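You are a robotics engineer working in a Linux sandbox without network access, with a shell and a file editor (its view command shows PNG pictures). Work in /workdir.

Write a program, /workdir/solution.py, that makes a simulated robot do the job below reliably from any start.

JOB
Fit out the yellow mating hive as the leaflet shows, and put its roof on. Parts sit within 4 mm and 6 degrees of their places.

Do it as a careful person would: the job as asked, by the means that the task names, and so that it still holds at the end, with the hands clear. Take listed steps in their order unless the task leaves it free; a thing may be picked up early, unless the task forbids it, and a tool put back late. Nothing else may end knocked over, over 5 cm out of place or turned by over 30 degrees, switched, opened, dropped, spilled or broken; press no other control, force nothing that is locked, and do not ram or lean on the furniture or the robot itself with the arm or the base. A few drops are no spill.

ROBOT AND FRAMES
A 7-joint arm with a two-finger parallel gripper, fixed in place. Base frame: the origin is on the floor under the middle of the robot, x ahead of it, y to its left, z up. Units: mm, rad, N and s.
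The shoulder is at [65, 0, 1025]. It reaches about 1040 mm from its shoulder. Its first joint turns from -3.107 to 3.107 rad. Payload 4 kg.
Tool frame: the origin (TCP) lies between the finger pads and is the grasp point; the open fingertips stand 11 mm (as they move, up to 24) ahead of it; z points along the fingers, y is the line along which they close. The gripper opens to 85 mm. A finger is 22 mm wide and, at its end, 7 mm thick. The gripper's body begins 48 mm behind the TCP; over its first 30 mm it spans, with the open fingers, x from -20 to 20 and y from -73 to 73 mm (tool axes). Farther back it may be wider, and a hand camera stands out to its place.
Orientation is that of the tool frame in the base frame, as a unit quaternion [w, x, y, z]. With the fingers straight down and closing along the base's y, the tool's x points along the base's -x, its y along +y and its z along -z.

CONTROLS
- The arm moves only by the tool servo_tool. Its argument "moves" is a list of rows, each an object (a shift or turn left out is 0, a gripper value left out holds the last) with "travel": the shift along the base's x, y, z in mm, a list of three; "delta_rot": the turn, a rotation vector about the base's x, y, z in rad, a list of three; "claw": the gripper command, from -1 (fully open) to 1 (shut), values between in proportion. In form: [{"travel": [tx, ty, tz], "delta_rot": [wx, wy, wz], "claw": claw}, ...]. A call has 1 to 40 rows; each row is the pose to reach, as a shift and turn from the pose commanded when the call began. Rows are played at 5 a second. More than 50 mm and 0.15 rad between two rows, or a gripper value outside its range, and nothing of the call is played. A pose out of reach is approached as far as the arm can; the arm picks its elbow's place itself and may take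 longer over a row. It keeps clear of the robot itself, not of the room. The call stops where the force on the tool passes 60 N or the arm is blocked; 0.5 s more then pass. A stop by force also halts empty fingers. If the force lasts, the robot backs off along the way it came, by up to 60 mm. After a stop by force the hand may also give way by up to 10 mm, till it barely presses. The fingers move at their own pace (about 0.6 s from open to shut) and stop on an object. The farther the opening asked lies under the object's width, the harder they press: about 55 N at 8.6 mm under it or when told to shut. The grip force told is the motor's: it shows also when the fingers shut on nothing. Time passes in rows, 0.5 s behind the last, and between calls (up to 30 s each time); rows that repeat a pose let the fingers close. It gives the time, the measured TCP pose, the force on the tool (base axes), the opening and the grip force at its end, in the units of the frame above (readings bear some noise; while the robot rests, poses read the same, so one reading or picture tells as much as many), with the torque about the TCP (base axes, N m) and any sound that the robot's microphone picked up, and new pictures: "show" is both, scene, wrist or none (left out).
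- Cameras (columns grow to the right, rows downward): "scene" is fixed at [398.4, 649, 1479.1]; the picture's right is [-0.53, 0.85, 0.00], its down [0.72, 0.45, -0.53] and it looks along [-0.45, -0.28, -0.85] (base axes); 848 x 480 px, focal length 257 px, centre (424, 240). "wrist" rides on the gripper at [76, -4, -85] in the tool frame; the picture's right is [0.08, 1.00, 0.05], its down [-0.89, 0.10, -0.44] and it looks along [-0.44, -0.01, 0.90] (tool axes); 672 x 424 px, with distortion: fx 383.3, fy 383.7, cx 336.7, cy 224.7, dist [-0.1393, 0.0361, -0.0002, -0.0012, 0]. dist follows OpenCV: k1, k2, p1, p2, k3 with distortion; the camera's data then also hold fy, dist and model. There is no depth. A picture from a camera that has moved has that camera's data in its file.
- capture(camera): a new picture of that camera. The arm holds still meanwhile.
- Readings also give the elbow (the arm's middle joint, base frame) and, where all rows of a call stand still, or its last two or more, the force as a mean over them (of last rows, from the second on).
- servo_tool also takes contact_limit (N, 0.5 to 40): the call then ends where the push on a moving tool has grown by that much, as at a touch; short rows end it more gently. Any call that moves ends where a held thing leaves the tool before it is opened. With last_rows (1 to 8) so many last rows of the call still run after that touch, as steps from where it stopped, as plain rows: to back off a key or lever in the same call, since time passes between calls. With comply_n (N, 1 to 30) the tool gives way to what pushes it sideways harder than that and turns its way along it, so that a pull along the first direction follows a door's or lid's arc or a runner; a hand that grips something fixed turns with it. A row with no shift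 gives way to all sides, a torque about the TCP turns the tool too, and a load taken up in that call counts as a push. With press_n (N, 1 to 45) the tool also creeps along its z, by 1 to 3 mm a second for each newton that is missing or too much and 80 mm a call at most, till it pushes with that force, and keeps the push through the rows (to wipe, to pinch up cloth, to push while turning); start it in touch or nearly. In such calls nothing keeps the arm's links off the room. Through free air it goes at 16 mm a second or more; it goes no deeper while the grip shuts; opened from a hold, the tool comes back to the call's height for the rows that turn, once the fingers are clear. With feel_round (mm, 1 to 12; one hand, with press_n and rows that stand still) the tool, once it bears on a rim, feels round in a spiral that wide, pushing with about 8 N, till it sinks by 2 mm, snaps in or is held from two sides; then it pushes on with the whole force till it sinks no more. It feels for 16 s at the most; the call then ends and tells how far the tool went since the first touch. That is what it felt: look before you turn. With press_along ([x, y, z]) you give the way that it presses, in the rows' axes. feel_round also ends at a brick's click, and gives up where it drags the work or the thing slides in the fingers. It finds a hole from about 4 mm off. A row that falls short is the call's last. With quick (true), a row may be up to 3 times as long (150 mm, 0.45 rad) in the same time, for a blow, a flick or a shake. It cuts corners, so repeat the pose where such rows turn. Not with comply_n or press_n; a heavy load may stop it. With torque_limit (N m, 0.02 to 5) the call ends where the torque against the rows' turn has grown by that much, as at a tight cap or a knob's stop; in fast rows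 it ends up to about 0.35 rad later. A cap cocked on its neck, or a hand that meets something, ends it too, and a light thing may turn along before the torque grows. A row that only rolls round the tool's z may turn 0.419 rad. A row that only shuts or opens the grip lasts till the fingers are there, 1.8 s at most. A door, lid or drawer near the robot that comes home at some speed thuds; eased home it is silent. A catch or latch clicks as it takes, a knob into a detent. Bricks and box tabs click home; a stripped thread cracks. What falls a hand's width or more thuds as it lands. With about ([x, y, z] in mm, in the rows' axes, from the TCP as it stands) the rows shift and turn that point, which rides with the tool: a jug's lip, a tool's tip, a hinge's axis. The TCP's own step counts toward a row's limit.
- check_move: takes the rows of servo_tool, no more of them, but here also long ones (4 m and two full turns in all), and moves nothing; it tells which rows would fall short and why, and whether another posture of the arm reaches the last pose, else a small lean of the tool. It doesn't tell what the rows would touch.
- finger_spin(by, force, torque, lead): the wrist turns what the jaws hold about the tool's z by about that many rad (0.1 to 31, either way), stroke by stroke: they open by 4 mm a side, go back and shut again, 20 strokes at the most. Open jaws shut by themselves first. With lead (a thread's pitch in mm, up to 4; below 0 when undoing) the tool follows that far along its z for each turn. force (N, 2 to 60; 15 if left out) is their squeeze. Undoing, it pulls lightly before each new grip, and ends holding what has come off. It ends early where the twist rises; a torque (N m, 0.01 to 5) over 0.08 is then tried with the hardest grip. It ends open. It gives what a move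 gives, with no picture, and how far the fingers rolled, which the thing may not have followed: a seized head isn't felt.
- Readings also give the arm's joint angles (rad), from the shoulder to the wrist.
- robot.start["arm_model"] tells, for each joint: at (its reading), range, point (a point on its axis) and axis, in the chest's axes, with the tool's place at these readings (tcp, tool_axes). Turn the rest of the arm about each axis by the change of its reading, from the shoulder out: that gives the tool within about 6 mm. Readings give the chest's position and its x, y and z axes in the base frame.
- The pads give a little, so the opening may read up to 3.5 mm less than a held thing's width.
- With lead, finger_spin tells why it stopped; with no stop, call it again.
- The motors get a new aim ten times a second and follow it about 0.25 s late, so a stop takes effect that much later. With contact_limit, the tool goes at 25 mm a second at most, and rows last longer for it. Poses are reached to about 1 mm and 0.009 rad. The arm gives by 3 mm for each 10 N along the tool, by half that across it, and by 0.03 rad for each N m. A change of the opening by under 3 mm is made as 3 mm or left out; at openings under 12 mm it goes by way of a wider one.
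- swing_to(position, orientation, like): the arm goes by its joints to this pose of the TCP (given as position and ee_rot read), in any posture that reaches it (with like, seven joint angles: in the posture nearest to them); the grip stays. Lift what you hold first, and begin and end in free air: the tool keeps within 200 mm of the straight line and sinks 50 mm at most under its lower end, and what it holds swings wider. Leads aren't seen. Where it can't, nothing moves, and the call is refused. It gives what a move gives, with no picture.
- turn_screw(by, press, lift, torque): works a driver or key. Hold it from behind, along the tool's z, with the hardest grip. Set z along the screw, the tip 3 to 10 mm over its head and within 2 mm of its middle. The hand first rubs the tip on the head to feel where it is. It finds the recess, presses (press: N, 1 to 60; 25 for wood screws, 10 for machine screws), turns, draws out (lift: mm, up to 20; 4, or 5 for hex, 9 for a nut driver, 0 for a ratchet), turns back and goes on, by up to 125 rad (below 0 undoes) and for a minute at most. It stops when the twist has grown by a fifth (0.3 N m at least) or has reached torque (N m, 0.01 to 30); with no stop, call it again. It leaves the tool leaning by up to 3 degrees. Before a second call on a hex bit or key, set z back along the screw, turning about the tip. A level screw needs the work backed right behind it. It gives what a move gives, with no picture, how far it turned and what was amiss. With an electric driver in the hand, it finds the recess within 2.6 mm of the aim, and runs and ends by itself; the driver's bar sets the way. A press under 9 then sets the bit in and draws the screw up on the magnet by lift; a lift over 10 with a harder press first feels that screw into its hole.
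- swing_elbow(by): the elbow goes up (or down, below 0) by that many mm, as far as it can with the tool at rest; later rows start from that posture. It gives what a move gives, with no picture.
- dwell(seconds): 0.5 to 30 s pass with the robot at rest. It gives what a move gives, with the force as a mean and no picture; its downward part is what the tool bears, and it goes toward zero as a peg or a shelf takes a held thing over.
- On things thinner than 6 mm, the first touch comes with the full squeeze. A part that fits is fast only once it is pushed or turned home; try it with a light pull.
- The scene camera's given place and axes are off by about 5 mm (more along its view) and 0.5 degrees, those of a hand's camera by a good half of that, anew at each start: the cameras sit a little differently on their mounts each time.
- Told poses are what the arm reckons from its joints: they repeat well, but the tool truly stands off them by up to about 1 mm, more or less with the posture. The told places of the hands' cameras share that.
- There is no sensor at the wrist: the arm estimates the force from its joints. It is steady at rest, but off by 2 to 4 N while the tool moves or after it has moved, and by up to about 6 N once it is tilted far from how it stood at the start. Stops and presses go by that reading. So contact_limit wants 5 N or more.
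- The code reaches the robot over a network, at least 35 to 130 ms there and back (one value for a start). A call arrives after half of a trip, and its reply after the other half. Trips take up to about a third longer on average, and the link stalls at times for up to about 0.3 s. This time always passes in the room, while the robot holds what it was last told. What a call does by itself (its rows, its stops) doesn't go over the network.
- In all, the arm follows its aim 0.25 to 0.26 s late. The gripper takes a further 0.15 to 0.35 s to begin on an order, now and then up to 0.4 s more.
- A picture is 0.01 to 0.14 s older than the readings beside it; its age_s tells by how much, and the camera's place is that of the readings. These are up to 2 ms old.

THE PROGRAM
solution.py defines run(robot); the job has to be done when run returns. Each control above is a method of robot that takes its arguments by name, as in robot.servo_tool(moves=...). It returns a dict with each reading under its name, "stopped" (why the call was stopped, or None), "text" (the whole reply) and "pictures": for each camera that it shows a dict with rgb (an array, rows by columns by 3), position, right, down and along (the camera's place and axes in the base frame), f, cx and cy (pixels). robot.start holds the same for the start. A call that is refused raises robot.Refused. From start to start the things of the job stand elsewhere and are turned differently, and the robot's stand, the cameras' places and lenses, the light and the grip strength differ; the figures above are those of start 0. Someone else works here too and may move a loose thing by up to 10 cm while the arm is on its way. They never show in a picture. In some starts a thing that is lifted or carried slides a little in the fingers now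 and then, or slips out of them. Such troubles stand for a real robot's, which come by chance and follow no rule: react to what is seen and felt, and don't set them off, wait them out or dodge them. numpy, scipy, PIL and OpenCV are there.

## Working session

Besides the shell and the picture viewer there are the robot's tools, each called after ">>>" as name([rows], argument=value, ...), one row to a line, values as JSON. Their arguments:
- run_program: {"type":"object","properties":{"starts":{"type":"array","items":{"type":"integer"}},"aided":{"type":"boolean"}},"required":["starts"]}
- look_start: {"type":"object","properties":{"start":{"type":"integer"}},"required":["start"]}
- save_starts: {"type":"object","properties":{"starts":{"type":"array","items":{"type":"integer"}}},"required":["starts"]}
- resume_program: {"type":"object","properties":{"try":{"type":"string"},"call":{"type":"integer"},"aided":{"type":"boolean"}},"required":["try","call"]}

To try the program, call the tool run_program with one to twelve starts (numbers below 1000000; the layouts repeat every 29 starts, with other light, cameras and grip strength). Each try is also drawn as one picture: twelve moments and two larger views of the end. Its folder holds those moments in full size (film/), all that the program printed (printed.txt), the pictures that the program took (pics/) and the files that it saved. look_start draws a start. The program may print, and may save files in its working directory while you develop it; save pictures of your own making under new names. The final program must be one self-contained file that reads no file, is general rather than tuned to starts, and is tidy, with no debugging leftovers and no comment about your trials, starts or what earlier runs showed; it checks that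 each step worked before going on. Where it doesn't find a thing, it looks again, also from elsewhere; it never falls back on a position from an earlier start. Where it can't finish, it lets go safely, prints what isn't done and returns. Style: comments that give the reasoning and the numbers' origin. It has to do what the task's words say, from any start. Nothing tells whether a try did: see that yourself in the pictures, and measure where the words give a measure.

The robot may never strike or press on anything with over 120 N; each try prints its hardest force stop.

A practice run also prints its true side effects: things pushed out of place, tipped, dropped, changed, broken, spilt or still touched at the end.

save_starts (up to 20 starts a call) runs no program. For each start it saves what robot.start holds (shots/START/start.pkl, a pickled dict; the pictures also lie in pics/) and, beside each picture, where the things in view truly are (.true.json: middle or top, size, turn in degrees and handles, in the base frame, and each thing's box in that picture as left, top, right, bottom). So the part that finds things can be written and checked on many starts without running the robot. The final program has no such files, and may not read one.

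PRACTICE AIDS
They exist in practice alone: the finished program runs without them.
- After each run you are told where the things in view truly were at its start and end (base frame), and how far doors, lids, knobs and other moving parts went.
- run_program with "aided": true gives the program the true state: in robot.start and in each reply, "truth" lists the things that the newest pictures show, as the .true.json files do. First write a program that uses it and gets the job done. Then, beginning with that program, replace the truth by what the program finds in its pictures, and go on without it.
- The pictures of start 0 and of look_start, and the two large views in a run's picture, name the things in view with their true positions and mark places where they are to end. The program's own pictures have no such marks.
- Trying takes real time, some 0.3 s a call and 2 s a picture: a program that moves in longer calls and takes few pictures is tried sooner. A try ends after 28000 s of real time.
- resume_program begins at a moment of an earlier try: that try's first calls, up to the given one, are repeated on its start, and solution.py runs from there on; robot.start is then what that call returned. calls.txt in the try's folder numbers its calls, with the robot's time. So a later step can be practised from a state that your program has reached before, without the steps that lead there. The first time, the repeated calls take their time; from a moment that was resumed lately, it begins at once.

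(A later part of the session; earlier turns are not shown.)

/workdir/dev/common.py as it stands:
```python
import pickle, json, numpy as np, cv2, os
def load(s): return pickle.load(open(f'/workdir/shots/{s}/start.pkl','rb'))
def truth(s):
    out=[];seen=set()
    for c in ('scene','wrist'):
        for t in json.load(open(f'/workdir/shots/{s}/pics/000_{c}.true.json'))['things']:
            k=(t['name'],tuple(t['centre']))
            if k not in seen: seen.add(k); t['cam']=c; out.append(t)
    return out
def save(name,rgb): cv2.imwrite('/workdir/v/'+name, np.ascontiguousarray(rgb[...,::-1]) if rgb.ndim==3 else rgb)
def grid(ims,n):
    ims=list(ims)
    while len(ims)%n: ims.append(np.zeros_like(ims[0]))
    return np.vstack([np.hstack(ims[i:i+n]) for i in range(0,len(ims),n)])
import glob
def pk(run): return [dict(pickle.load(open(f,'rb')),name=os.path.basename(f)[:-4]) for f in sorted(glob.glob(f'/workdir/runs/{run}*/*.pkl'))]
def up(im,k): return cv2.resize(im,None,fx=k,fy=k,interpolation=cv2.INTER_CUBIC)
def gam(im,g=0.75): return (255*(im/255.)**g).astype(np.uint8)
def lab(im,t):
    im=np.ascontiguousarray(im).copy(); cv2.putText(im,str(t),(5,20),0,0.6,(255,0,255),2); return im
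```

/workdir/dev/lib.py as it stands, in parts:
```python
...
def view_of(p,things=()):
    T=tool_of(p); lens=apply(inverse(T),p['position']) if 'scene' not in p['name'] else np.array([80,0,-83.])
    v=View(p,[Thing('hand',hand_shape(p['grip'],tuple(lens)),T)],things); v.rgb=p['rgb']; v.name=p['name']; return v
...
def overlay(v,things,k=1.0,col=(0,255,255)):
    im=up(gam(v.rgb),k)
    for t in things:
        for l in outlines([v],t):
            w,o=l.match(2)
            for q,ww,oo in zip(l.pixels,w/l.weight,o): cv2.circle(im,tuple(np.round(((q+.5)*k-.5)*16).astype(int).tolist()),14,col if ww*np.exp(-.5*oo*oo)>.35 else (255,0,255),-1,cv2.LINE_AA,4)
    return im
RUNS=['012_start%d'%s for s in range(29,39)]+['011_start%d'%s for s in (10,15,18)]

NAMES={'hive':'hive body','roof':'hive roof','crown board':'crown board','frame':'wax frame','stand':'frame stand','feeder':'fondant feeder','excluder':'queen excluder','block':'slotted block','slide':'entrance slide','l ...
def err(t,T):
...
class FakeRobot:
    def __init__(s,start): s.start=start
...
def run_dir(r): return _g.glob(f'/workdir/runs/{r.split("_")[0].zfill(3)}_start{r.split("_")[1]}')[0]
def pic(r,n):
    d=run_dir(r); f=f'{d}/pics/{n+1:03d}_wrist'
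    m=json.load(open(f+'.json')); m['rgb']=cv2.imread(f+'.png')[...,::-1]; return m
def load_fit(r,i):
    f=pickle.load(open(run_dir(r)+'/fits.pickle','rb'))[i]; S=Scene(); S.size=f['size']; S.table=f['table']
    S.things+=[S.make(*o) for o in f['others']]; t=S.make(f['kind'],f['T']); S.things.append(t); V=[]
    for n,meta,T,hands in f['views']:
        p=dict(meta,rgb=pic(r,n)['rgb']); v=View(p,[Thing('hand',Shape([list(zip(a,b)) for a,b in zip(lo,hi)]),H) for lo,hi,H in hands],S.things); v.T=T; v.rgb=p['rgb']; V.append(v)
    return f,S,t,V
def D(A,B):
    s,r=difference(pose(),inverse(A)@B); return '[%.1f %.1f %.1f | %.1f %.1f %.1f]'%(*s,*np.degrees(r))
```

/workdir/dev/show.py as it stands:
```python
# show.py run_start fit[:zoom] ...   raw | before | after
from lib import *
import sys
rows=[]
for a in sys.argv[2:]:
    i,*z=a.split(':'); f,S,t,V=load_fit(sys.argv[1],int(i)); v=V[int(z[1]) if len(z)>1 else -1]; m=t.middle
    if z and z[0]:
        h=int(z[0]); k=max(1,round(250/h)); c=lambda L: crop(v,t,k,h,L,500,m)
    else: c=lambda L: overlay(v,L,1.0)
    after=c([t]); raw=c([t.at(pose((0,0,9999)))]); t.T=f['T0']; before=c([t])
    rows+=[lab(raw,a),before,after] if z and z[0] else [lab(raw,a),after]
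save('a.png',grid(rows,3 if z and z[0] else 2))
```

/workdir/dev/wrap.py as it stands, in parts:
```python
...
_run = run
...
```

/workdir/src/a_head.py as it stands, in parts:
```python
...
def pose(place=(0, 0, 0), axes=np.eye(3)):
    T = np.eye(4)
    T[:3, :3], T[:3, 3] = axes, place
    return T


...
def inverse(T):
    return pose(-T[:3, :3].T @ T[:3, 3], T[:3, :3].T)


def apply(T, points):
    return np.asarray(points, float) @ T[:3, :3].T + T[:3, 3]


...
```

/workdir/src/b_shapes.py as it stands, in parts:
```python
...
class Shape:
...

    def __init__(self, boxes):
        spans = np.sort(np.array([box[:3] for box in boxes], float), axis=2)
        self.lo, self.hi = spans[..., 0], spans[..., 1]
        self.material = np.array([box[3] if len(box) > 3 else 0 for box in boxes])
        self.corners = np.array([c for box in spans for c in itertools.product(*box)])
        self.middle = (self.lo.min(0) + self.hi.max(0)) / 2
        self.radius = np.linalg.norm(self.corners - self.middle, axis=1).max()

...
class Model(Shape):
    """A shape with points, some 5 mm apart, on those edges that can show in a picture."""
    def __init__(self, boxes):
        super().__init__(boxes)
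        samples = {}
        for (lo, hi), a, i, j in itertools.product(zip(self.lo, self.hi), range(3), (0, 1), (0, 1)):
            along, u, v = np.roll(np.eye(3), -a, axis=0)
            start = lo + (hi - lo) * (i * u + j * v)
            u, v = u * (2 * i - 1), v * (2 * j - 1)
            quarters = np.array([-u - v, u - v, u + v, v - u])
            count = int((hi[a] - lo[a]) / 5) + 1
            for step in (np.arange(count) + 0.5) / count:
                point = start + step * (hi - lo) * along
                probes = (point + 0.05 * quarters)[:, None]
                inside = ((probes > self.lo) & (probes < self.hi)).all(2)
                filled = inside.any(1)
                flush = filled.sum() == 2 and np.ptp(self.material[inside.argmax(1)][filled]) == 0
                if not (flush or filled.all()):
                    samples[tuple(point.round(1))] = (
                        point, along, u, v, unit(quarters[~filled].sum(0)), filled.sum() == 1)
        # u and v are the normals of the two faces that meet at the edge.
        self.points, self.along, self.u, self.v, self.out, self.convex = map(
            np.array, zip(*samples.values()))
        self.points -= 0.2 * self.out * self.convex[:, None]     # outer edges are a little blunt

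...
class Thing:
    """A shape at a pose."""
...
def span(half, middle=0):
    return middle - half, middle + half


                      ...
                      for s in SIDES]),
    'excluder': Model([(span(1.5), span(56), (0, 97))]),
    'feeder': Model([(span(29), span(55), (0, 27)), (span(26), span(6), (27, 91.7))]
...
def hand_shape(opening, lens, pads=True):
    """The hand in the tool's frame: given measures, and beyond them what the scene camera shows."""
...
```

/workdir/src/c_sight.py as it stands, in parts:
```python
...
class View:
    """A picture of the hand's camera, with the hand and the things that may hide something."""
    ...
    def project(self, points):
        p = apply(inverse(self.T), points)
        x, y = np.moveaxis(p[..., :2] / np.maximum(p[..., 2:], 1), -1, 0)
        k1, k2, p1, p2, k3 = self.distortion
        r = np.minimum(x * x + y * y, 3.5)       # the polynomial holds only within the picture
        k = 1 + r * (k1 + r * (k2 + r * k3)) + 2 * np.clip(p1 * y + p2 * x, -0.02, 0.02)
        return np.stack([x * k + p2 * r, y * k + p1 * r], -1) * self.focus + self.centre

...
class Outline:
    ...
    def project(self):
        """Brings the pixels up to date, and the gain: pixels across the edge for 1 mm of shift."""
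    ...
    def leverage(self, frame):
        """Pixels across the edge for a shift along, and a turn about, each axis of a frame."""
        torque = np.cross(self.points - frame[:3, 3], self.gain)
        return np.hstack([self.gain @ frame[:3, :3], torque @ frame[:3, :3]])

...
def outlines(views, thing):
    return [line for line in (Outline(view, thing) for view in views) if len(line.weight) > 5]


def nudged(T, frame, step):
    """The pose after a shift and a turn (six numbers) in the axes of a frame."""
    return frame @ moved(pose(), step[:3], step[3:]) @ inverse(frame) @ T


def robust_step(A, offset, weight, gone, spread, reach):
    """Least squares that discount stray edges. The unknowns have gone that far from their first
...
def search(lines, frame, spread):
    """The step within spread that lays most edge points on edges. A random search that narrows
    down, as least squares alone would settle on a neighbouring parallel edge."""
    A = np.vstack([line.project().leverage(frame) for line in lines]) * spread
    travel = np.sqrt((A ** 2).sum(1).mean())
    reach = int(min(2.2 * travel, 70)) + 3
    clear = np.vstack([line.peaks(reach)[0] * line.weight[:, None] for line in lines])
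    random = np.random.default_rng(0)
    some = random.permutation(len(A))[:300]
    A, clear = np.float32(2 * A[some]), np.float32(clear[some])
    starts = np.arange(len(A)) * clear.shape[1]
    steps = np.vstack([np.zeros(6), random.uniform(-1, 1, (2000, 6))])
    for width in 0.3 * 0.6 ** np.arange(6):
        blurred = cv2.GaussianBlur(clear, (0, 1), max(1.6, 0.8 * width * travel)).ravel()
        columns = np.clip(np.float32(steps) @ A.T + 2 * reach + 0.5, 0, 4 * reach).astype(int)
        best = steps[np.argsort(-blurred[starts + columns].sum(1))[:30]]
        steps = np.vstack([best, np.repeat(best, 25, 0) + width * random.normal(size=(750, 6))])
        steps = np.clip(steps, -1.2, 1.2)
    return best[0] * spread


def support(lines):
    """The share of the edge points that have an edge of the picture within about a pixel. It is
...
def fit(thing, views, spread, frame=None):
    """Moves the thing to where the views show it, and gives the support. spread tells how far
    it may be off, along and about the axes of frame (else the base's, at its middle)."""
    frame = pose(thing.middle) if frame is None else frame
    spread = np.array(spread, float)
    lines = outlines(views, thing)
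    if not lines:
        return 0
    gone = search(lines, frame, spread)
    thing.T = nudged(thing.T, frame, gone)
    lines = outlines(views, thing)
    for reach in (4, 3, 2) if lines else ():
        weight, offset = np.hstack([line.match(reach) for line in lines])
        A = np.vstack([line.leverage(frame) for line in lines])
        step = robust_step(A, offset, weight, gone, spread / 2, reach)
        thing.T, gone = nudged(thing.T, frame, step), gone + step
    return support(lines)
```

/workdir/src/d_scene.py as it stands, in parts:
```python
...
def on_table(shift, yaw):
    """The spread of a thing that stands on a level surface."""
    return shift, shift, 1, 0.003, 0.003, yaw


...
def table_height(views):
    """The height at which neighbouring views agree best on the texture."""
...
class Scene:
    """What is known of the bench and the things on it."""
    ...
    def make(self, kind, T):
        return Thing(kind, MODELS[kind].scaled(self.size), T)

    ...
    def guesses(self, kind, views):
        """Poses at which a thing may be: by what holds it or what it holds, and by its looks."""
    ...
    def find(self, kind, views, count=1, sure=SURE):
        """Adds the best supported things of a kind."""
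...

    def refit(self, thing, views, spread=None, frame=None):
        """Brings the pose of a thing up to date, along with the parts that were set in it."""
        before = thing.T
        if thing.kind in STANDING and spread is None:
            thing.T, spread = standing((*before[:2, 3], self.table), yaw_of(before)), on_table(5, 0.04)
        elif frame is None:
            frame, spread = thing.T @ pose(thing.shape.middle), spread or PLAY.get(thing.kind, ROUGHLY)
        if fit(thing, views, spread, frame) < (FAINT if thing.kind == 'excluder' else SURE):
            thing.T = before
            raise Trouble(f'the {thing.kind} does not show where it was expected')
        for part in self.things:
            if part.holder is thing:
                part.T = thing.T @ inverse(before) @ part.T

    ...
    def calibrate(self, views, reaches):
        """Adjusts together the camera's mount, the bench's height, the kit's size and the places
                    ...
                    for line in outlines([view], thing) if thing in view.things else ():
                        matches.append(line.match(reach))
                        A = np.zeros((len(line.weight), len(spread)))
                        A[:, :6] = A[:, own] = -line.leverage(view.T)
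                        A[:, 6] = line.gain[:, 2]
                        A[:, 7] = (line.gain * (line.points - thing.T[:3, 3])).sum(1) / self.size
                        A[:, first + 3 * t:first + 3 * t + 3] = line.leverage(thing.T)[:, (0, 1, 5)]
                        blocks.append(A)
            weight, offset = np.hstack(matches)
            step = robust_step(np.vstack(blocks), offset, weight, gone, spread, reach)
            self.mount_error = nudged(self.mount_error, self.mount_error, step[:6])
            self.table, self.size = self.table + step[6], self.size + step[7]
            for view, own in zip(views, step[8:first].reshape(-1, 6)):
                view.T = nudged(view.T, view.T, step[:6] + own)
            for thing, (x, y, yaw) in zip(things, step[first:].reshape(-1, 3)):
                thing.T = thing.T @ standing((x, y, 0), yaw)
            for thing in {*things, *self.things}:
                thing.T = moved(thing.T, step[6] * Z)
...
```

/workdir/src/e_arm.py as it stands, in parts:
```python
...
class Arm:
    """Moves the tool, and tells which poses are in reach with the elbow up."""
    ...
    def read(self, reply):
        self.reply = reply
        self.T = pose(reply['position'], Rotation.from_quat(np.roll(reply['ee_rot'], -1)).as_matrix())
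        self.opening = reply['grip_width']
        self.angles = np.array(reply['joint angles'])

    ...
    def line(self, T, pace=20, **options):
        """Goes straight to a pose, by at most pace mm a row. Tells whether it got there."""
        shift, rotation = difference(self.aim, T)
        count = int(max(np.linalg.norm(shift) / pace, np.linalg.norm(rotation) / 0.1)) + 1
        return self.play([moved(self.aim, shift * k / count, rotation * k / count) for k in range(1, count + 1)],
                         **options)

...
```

View /workdir/v/a.png

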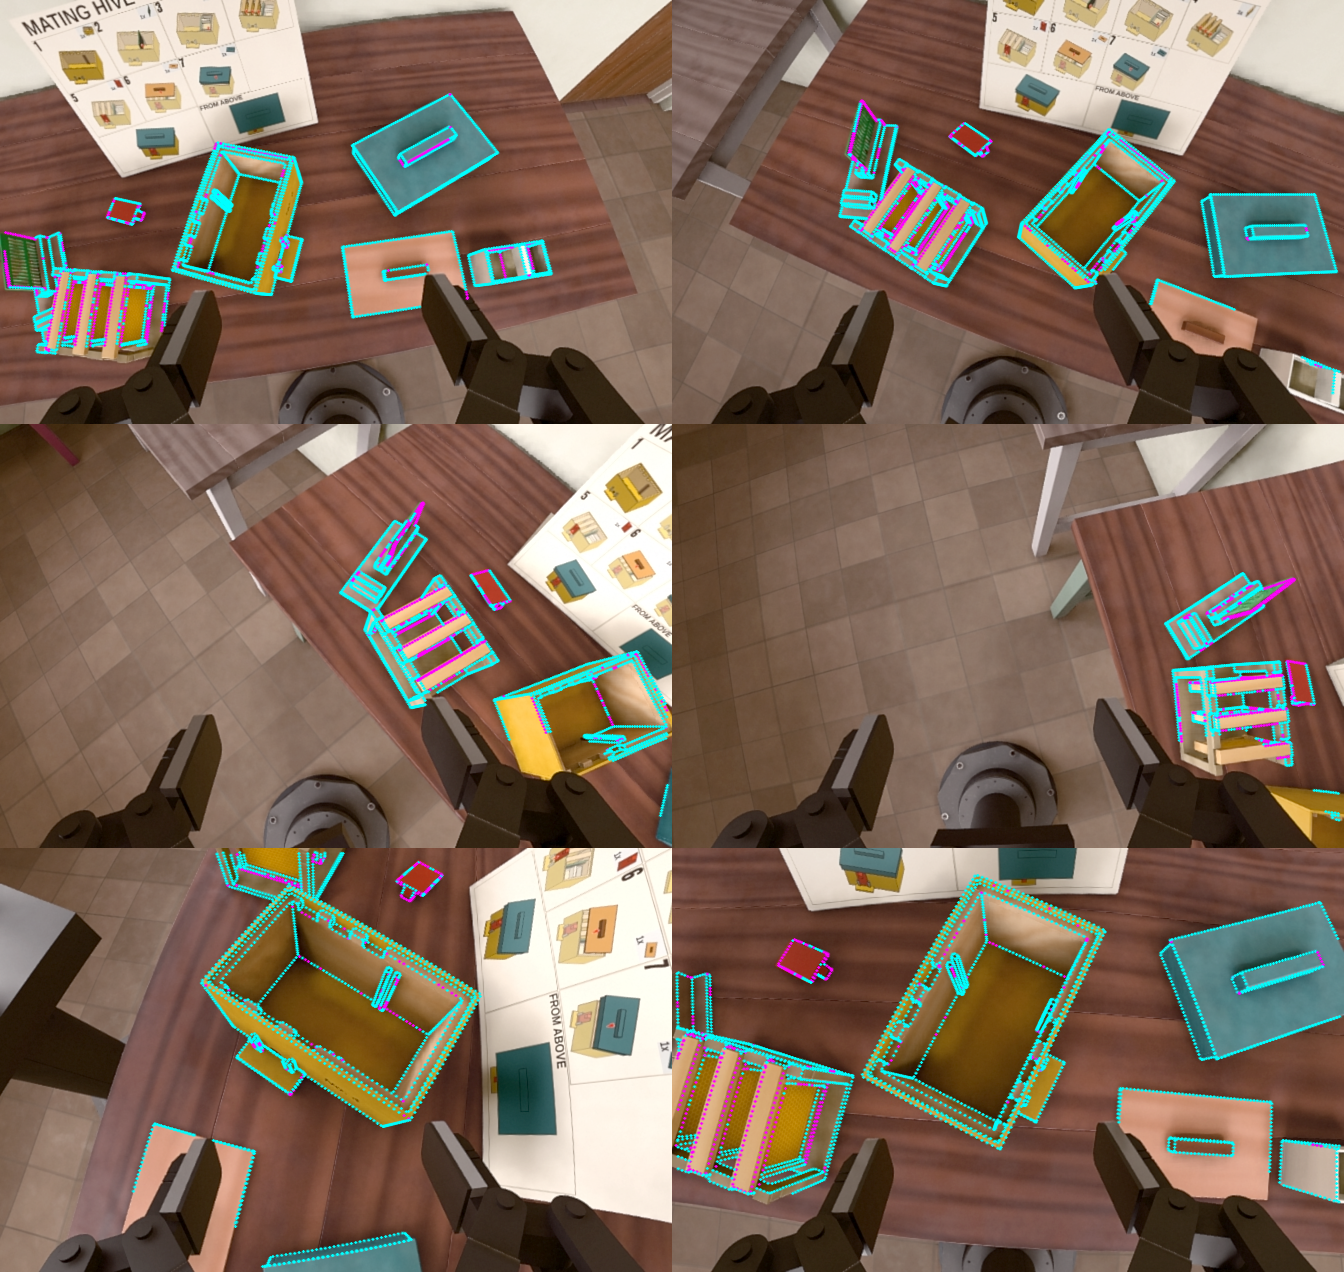

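```bash
cd /workdir/dev && ls ../runs/014_start3/pics | grep png | tr '\n' ' '; grep capture ../runs/014_start3/calls.txt | cut -d' ' -f1 | tr '\n' ' '; cat ../runs/014_start3/pics/004_wrist.json; cat ../runs/014_start1/log.txt | head -12
```

```text
000_scene.png 000_wrist.png 004_wrist.png 006_wrist.png 008_wrist.png 011_wrist.png 013_wrist.png 016_wrist.png 020_wrist.png 025_wrist.png 029_wrist.png 032_wrist.png 037_wrist.png 046_wrist.png 049_wrist.png 053_wrist.png 058_wrist.png 063_wrist.png 067_wrist.png 072_wrist.png 076_wrist.png 3 5 7 9 11 13 16 20 23 25 29 36 38 42 46 50 54 58 62 {"position": [60.4, 509.6, 1274.8], "right": [1.0, -0.0085, -0.0036], "down": [-0.0089, -0.9933, -0.1155], "along": [-0.0027, 0.1155, -0.9933], "f": 388.5, "cx": 333.3, "cy": 208.5, "fy": 389.1, "dist": [-0.1677, 0.0371, -0.0001, 0.0001, 0], "model": "radial", "age_s": 0.021}   #1 t3 swing [  396.   324.  1095.] e [-0.7  0.1  0.2] [-0.1 -2.7 -1.8] F [-0.1, 0.8, -1.5] w 85.1
   #2 t7 swing [  250.   437.  1137.] e [-0.1  0.1  0.4] [-4.8 -0.1 -1.9] F [0.0, 1.6, -1.1] w 85.1
   #3 t10 swing [   62.   488.  1158.] e [ 0.2  0.  -0.7] [-4.5 -3.5 -0.2] F [-0.3, 1.9, -2.5] w 85.1
   #5 t14 swing [  239.   376.  1157.] e [ 0.4  0.2 -0.2] [-5.2  1.3 -0.9] F [-0.5, 0.6, -1.9] w 85.1
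   #7 t17 swing [  401.   237.  1157.] e [-0.2 -0.5  0.2] [-1.   3.9 -1.7] F [0.8, 0.2, -3.1] w 85.1
   #9 t19 swing [  474.    36.  1157.] e [ 0.6 -0.2 -0.5] [ 5.4  1.1  5.5] F [1.5, -0.5, -1.7] w 85.1
   #11 t21 swing [ 435. -178. 1158.] e [-0.2 -0.5  0.4] [ 4.8  2.1 -0.5] F [1.1, -0.6, -0.3] w 85.1
Traceback (most recent call last):
  File "solution.py", line 1252, in run
    try: _run(_Proxy(robot))
         ~~~~^^^^^^^^^^^^^^^
  File "solution.py", line 1181, in run
```

```bash
cd /workdir/dev && python - <<'E'
s=open('lib.py').read()
s=s.replace('''    d=run_dir(r); f=f'{d}/pics/{n+1:03d}_wrist'
''','''    d=run_dir(r); f=sorted(_g.glob(d+'/pics/*_wrist.png'),key=lambda p:int(os.path.basename(p).split('_')[0]))[1+captures(r).index(n)][:-4]
''')
s+='''def captures(r): return [int(l.split()[0]) for l in open(run_dir(r)+'/calls.txt') if 'capture' in l]
def first_views(r,things,count=5):
    st=pickle.load(open(run_dir(r)+'/start.pickle','rb')); a=Arm(FakeRobot(st)); mount=inverse(a.T)@View(st['pictures']['wrist'],[],[]).told; V=[]
    for n in captures(r)[:count]:
        p=pic(r,n); v=View(p,[],things); v.hand=[Thing('hand',hand_shape(85,tuple(mount[:3,3])),v.told@inverse(mount))]; v.rgb=p['rgb']; V.append(v)
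    return V
'''
open('lib.py','w').write(s)
E
python show.py 14_3 0:120 1:150 2:120 8:120; cat > t13.py <<'E'
from lib import *
S=Scene(); V=first_views('14_1',S.things); S.table=table_height(V); print(S.table)
for k in ('roof','crown board'):
    S.find(k,V,sure=.1); print(k,[(round(a,2),t.middle) for a,t in S.rated])
save('b.png',grid([overlay(v,S.things) for v in V[1:]],2))
E
python t13.py
```

```text
Traceback (most recent call last):
  File "/workdir/dev/t13.py", line 2, in <module>
    S=Scene(); V=first_views('14_1',S.things); S.table=table_height(V); print(S.table)
                 ~~~~~~~~~~~^^^^^^^^^^^^^^^^^
  File "/workdir/dev/lib.py", line 69, in first_views
    st=pickle.load(open(run_dir(r)+'/start.pickle','rb')); a=Arm(FakeRobot(st)); mount=inverse(a.T)@View(st['pictures']['wrist'],[],[]).told; V=[]
                   ~~~~^^^^^^^^^^^^^^^^^^^^^^^^^^^^^^^^^
FileNotFoundError: [Errno 2] No such file or directory: '/workdir/runs/014_start1/start.pickle'
```

View /workdir/v/a.png

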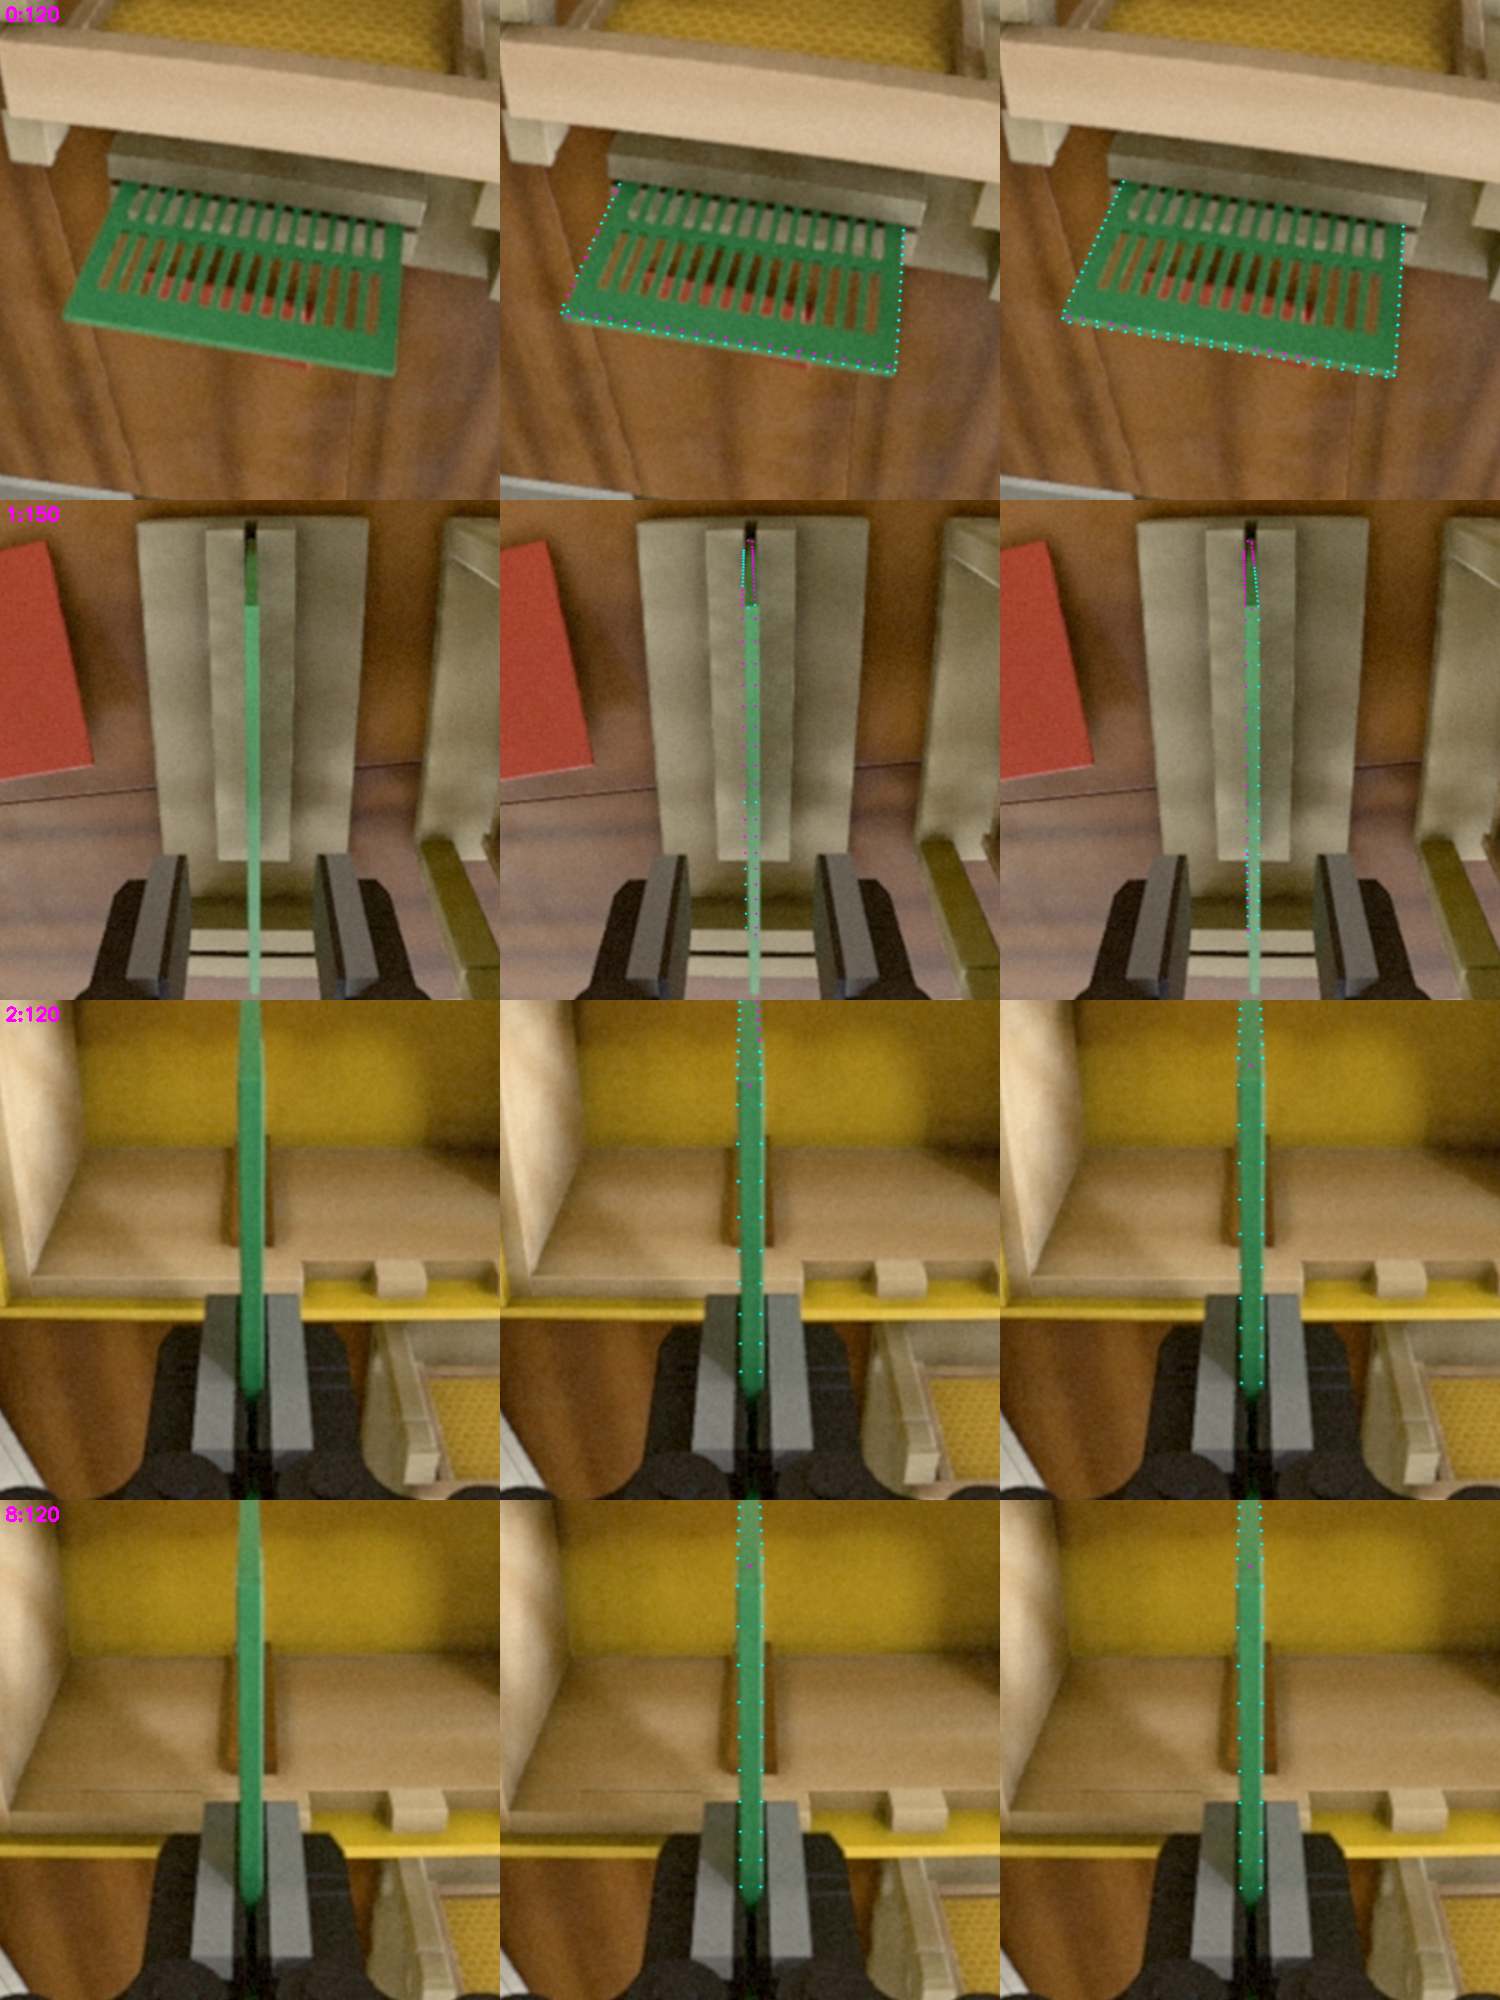

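```bash
cd /workdir/dev && python - <<'E'
s=open('lib.py').read()
s=s.replace("st=pickle.load(open(run_dir(r)+'/start.pickle','rb'));","f=run_dir(r)+'/start.pickle'; st=pickle.load(open(f,'rb')) if os.path.exists(f) else load(int(r.split('_')[1]));")
open('lib.py','w').write(s)
s=open('wrap.py').read()
s=s.replace("    try: _run(","    pickle.dump(robot.start, open('start.pickle', 'wb'))\n    try: _run(")
open('wrap.py','w').write(s)
E
python t13.py; cat > t14.py <<'E'
from lib import *
ims=[]
for i in (2,4,8):
    f,S,t,V=load_fit('14_3',i); v=V[-1]
    for T in (pose((0,0,9999)),f['T0'],f['T']):
        t.T=T; c=int(v.project(apply(f['T'],t.shape.middle))[0]); ims.append(overlay(v,[t],3)[:,3*c-80:3*c+80])
save('a.png',np.hstack(ims))
E
python t14.py
```

```text
738.0
roof [(np.float64(0.38), array([352.07, 438.29, 762.97])), (np.float64(0.35), array([780.15,  36.05, 762.67])), (np.float64(0.3), array([747.96, -19.12, 762.71])), (np.float64(0.3), array([722.46,  48.37, 762.75])), (np.float64(0.23), array([688.93,   2.8 , 762.9 ])), (np.float64(0.2), array([840.24,  58.47, 762.7 ]))]
crown board [(np.float64(0.45), array([593.48, -81.29, 747.19])), (np.float64(0.34), array([ 851.25, -304.2 ,  747.05])), (np.float64(0.32), array([ 899.98, -289.99,  747.02])), (np.float64(0.29), array([ 886.79, -230.17,  747.07])), (np.float64(0.24), array([825.18, 295.17, 746.84]))]
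```

View /workdir/v/a.png

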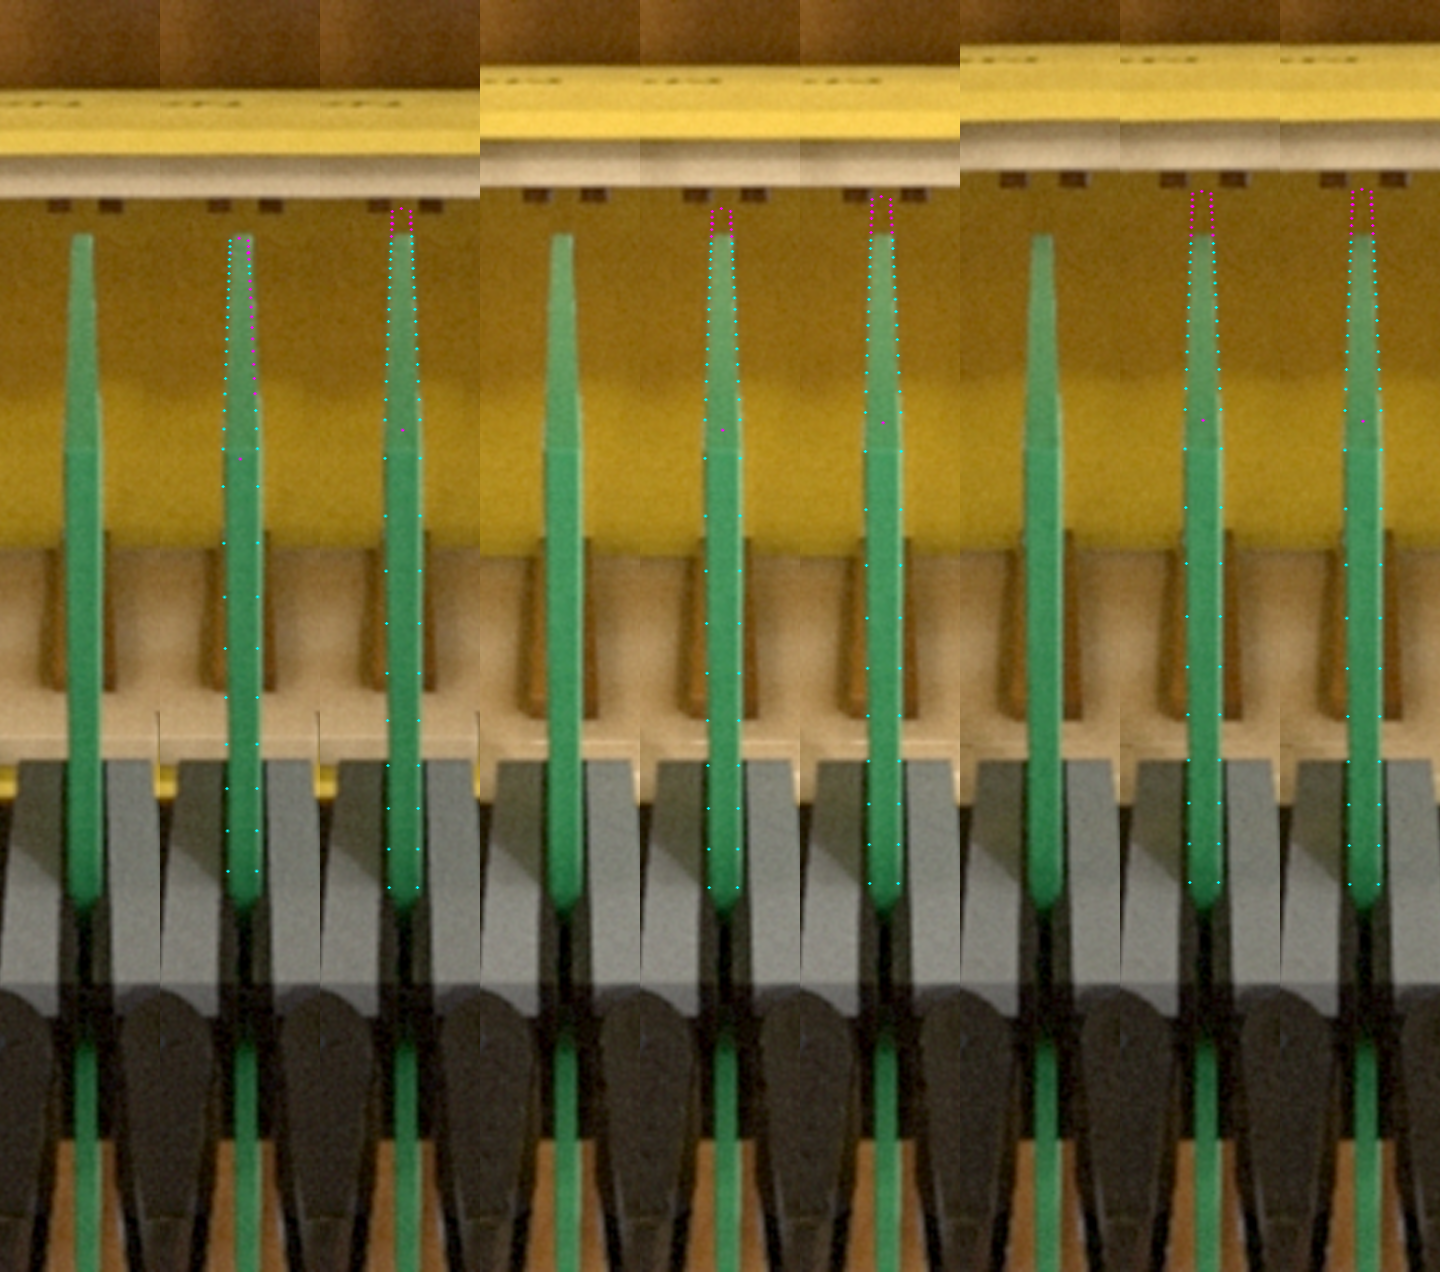

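```bash
cd /workdir && python - <<'E'
p='src/b_shapes.py'; s=open(p).read()
s=s.replace('''    def __init__(self, boxes):
        super().__init__(boxes)
''','''    def __init__(self, boxes, least=1):
        super().__init__(boxes)
''').replace("count = int((hi[a] - lo[a]) / 5) + 1","count = max(int((hi[a] - lo[a]) / 5) + 1, least)")
s=s.replace("""Model([(span(1.5), span(56), (0, 97))]),""","""Model([(span(1.5), span(56), (0, 97))], least=5),      # held, it shows edge on""")
open(p,'w').write(s)

p='src/c_sight.py'; s=open(p).read()
s=s.replace('''        A = np.vstack([line.leverage(frame) for line in lines])
        step = robust_step(A, offset, weight, gone, spread / 2, reach)
''','''        A = np.vstack([line.leverage(frame) for line in lines])
        weight /= 1 + (0.5 * A[:, :3]) ** 2 @ np.ones(3)      # from close by the model's own errors count
        step = robust_step(A, offset, weight, gone, spread / 2, reach)
''')
s=s.replace('''        best = steps[np.argsort(-blurred[starts + columns].sum(1))[:30]]
''','''        score = blurred[starts + columns].sum(1) * (1 - 0.01 * (steps ** 2).sum(1))     # ties go to short steps
        best = steps[np.argsort(-score)[:30]]
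''')
open(p,'w').write(s)

p='src/d_scene.py'; s=open(p).read()
s=s.replace('''    def refit(''','''    def begin(self, views):
        """Starts afresh from the roof, whose plain outline gives a first measure of everything."""
        def assume(table, size, mount_error, T):
            self.table, self.size, self.mount_error = table, size, mount_error
            self.things[:] = [self.make('roof', T)]
            for view in views:
                view.T = view.told @ mount_error
            return self.things[0]

        trials, first = [], (table_height(views), 0.96, pose())
        assume(*first, pose())
        for T in list(self.guesses('roof', views)):
            roof = assume(*first, T)
            fit(roof, views, on_table(14, 0.15))
            self.calibrate(views, (8, 8, 6, 4, 3))
            rating = support(outlines(views, roof)) * (abs(self.size - 0.96) < 0.08)
            trials.append((rating, self.table, self.size, self.mount_error, roof.T))
        self.trials = trials
        assume(*max(trials, key=lambda trial: trial[0])[1:])

    def refit(''')
s=s.replace('''            weight, offset = np.hstack(matches)
''','''            if not matches:
                return
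            weight, offset = np.hstack(matches)
''')
open(p,'w').write(s)
E
cd dev; cat > t13.py <<'E'
from lib import *
import time,sys
cv2.setNumThreads(1)
for r in (['14_1','14_3']+RUNS)[int(sys.argv[1])::2]:
    S=Scene(); t0=time.time()
    V=first_views(r,S.things) if 'start' not in r else [view_of(p,S.things) for p in pk(r) if 'survey' in p['name']]
    S.begin(V); row=[r,[float(round(t[0],2)) for t in S.trials],round(S.table,1),round(S.size*224,1)]
    for k in ('crown board','hive'):
        S.find(k,V); row+=[k,[float(round(a,2)) for a,_ in S.rated[:3]]]; S.calibrate(V,(4,3,2))
    print(*row,round(S.table,1),round(S.size*224,1),round(time.time()-t0))
E
export OMP_NUM_THREADS=1; (python t13.py 0 & python t13.py 1; wait); cat > t14.py <<'E'
from lib import *
f0=load_fit('14_3',2)[0]; G=inverse(f0['T0'])@f0['frame']
for i in (2,4,6,8,10,12,14):
    f,S,t,V=load_fit('14_3',i); T0=f['frame']@inverse(G); row=[]
    for st in ([0]*6,[3,0,0,0,0,0],[0,0,0,0,.06,0],[-2,0,3,0,-.03,0]):
        t.T=nudged(T0,f['frame'],np.array(st,float)); r1=fit(t,V,(.7,.8,.7,.012,.01,.012),f['frame']); d1=D(T0,t.T); r2=fit(t,V,(5,.1,5,.001,.1,.001),f['frame']); row.append('%.2f %s %.2f %s'%(r1,d1 if not any(st) else '',r2,D(T0,t.T)))
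    print(*row)
E
python t14.py
```

```text
14_3 [0.77, 0.42, 0.14, 0.16, 0.27, 0.26] 731.5 219.0 crown board [0.83, 0.39, 0.38] hive [0.69, 0.56, 0.35] 732.6 218.3 9
012_start30 [0.75, 0.13, 0.2, 0.27, 0.22, 0.23] 743.0 227.2 crown board [0.77, 0.29, 0.27] hive [0.7, 0.54, 0.31] 747.5 223.5 10
012_start32 [0.81, 0.14, 0.11, 0.34, 0.23, 0.23] 726.7 219.8 crown board [0.83, 0.36, 0.34] hive [0.75, 0.55, 0.36] 728.8 218.2 10
012_start34 [0.85, 0.4, 0.23, 0.42, 0.27, 0.28] 738.4 220.4 crown board [0.86, 0.5, 0.39] hive [0.78, 0.65, 0.32] 740.2 220.2 9
012_start36 [0.82, 0.12, 0.12, 0.27, 0.21, 0.19] 736.2 215.0 crown board [0.89, 0.37, 0.32] hive [0.8, 0.56, 0.32] 736.9 214.5 9
012_start38 [0.85, 0.26, 0.36, 0.39, 0.37, 0.25] 753.5 208.6 crown board [0.84, 0.36, 0.33] hive [0.71, 0.62, 0.37] 752.3 209.4 9
011_start15 [0.8, 0.31, 0.36, 0.31, 0.29, 0.18] 726.0 209.3 crown board [0.66, 0.41, 0.3] hive [0.79, 0.61, 0.35] 725.3 209.4 9
14_1 [0.76, 0.19, 0.34, 0.39, 0.29, 0.38] 723.3 230.8 crown board [0.83, 0.38, 0.32] hive [0.69, 0.54, 0.37] 734.4 225.0 9
012_start29 [0.74, 0.27, 0.28, 0.31, 0.36, 0.31] 745.8 218.3 crown board [0.83, 0.48, 0.35] hive [0.7, 0.56, 0.29] 748.0 217.1 9
012_start31 [0.88, 0.24, 0.27, 0.32, 0.37, 0.31] 746.2 218.5 crown board [0.86, 0.35, 0.31] hive [0.79, 0.59, 0.31] 745.3 218.7 10
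012_start33 [0.83, 0.22, 0.21, 0.37, 0.38, 0.25] 736.6 211.5 crown board [0.84, 0.37, 0.31] hive [0.75, 0.58, 0.31] 738.4 210.9 10
012_start35 [0.75, 0.37, 0.12, 0.4, 0.26, 0.24] 742.3 219.8 crown board [0.85, 0.48, 0.37] hive [0.72, 0.53, 0.34] 745.8 218.1 9
012_start37 [0.74, 0.24, 0.25, 0.24, 0.34, 0.26] 741.7 209.6 crown board [0.79, 0.34, 0.31] hive [0.56, 0.4, 0.28] 741.7 210.9 9
011_start10 [0.85, 0.31, 0.32, 0.34, 0.29, 0.28] 736.7 215.4 crown board [0.75, 0.3, 0.28] hive [0.75, 0.6, 0.35] 735.8 215.8 9
011_start18 [0.76, 0.25, 0.3, 0.37, 0.27, 0.38] 749.5 209.7 crown board [0.82, 0.35, 0.34] hive [0.67, 0.5, 0.29] 745.7 210.4 8
0.37 [-0.0 -0.0 -0.0 | -0.0 0.0 -0.0] 0.59 [-0.0 -0.8 0.2 | -0.4 0.0 -0.0] 0.25  0.65 [-0.2 -0.5 0.1 | 1.5 0.0 -0.1] 0.23  0.23 [-0.1 -4.8 0.1 | -3.4 0.0 -0.0] 0.24  0.28 [0.1 4.1 -3.5 | 1.6 -0.1 0.0]
0.38 [-0.1 -0.0 -0.0 | -0.0 0.0 -0.0] 0.58 [-0.1 -0.6 -0.4 | -0.2 0.0 -0.0] 0.25  0.66 [-0.2 -0.4 0.1 | 1.6 0.1 -0.1] 0.23  0.22 [-0.2 -5.5 0.1 | -3.6 0.0 -0.1] 0.27  0.29 [0.1 4.6 -3.6 | 1.8 -0.1 0.0]
0.48 [-0.1 -0.0 -0.0 | -0.0 0.0 -0.0] 0.60 [-0.1 -0.5 -0.0 | -0.1 0.0 -0.0] 0.24  0.25 [-0.2 -3.9 -0.1 | -0.1 0.1 -0.1] 0.22  0.22 [-0.2 -4.9 0.1 | -3.4 0.1 -0.0] 0.26  0.28 [0.1 4.4 -3.3 | 1.8 -0.1 0.0]
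0.39 [-0.1 -0.0 -0.0 | -0.0 0.1 -0.0] 0.54 [-0.1 -0.5 -0.3 | -0.2 0.1 -0.0] 0.24  0.24 [-0.2 -3.6 -0.1 | -0.1 0.1 -0.1] 0.22  0.22 [-0.2 -4.7 0.1 | -3.4 0.1 -0.0] 0.25  0.27 [0.1 4.6 -3.6 | 1.8 -0.1 -0.0]
0.39 [-0.1 -0.0 -0.0 | -0.0 0.0 -0.0] 0.55 [-0.1 -0.5 -0.4 | -0.1 0.0 -0.0] 0.24  0.23 [-0.2 -4.0 -0.0 | -0.2 0.0 -0.1] 0.22  0.23 [-0.2 -5.2 0.1 | -3.4 0.0 -0.1] 0.24  0.26 [0.1 4.5 -3.6 | 1.8 -0.1 0.0]
0.36 [-0.1 -0.0 -0.0 | -0.0 0.0 -0.0] 0.55 [-0.1 -0.6 -0.4 | -0.2 0.0 -0.0] 0.23  0.24 [-0.2 -3.7 -0.1 | -0.0 0.1 -0.1] 0.23  0.22 [-0.1 -5.2 0.1 | -3.5 0.0 -0.0] 0.25  0.26 [0.1 4.3 -3.6 | 1.7 -0.1 0.0]
0.38 [-0.1 -0.0 -0.0 | -0.0 0.0 -0.0] 0.52 [-0.1 -0.6 -0.3 | -0.3 0.0 -0.0] 0.24  0.24 [-0.2 -3.9 -0.1 | -0.2 0.1 -0.1] 0.23  0.23 [-0.1 -4.7 0.1 | -3.4 0.1 -0.0] 0.24  0.25 [0.1 4.2 -3.3 | 1.7 -0.1 0.0]
```

```bash
cd /workdir && python - <<'E'
p='src/c_sight.py'; s=open(p).read()
s=s.replace('''    travel = np.sqrt((A ** 2).sum(1).mean())
    reach = int(min(2.2 * travel, 70)) + 3
''','''    lengths = np.linalg.norm(A, axis=1)
    telling = np.flatnonzero(lengths > 0.1 * lengths.max())
    travel = np.sqrt((lengths[telling] ** 2).mean())
    reach = int(min(2.2 * travel, 70)) + 3
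''').replace("some = random.permutation(len(A))[:300]","some = random.permutation(telling)[:300]")
open(p,'w').write(s)
p='src/d_scene.py'; s=open(p).read()
s=s.replace("< 0.08)\n            trials","< 0.12)\n            trials").replace("        self.trials = trials\n","")
open(p,'w').write(s)
E
cd dev; python t14.py
```

```text
0.37 [-0.0 -0.0 -0.0 | -0.0 0.0 -0.0] 0.63 [-0.0 -0.7 -0.2 | -0.2 0.0 -0.0] 0.25  0.65 [-0.2 -0.5 0.1 | 1.5 0.0 -0.1] 0.23  0.61 [-0.1 -1.0 0.1 | -1.4 0.0 -0.0] 0.24  0.57 [0.1 -0.1 -3.5 | -0.5 -0.1 0.0]
0.38 [-0.1 -0.0 -0.0 | -0.0 0.0 -0.0] 0.58 [-0.1 -0.6 -0.2 | -0.2 0.0 -0.0] 0.25  0.66 [-0.2 -0.4 0.1 | 1.6 0.1 -0.1] 0.23  0.58 [-0.1 -1.0 0.2 | -1.4 0.0 -0.1] 0.27  0.57 [0.1 -0.1 -3.5 | -0.5 -0.1 0.0]
0.48 [-0.1 -0.0 -0.0 | -0.0 0.0 -0.0] 0.63 [-0.1 -0.5 -0.3 | -0.1 0.0 -0.0] 0.24  0.65 [-0.2 -0.3 0.1 | 1.7 0.1 -0.1] 0.22  0.59 [-0.2 -0.8 0.2 | -1.3 0.1 -0.0] 0.26  0.56 [0.1 0.1 -3.5 | -0.4 -0.0 0.0]
0.39 [-0.1 -0.0 -0.0 | -0.0 0.1 -0.0] 0.54 [-0.1 -0.5 -0.2 | -0.1 0.1 -0.0] 0.24  0.55 [-0.2 -0.4 0.1 | 1.6 0.1 -0.1] 0.22  0.42 [-0.2 -0.9 0.2 | -1.4 0.1 -0.0] 0.25  0.55 [0.1 0.0 -3.5 | -0.3 -0.1 -0.0]
0.39 [-0.1 -0.0 -0.0 | -0.0 0.0 -0.0] 0.55 [-0.1 -0.5 -0.3 | -0.1 0.0 -0.0] 0.24  0.54 [-0.2 -0.4 0.2 | 1.6 0.0 -0.1] 0.22  0.43 [-0.1 -0.9 0.2 | -1.3 0.0 -0.1] 0.24  0.55 [0.1 0.0 -3.5 | -0.4 -0.1 0.0]
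0.36 [-0.1 -0.0 -0.0 | -0.0 0.0 -0.0] 0.53 [-0.1 -0.6 -0.0 | -0.3 0.0 -0.0] 0.23  0.45 [-0.2 -0.4 0.0 | 1.6 0.1 -0.1] 0.23  0.51 [-0.1 -1.0 0.4 | -1.4 0.0 -0.0] 0.25  0.54 [0.1 -0.1 -3.3 | -0.4 -0.1 0.0]
0.38 [-0.1 -0.0 -0.0 | -0.0 0.0 -0.0] 0.52 [-0.1 -0.6 -0.1 | -0.3 0.0 -0.0] 0.24  0.45 [-0.2 -0.3 0.1 | 1.7 0.1 -0.1] 0.23  0.42 [-0.1 -0.9 0.3 | -1.3 0.1 -0.0] 0.24  0.52 [0.1 0.0 -3.4 | -0.3 -0.1 0.0]
```

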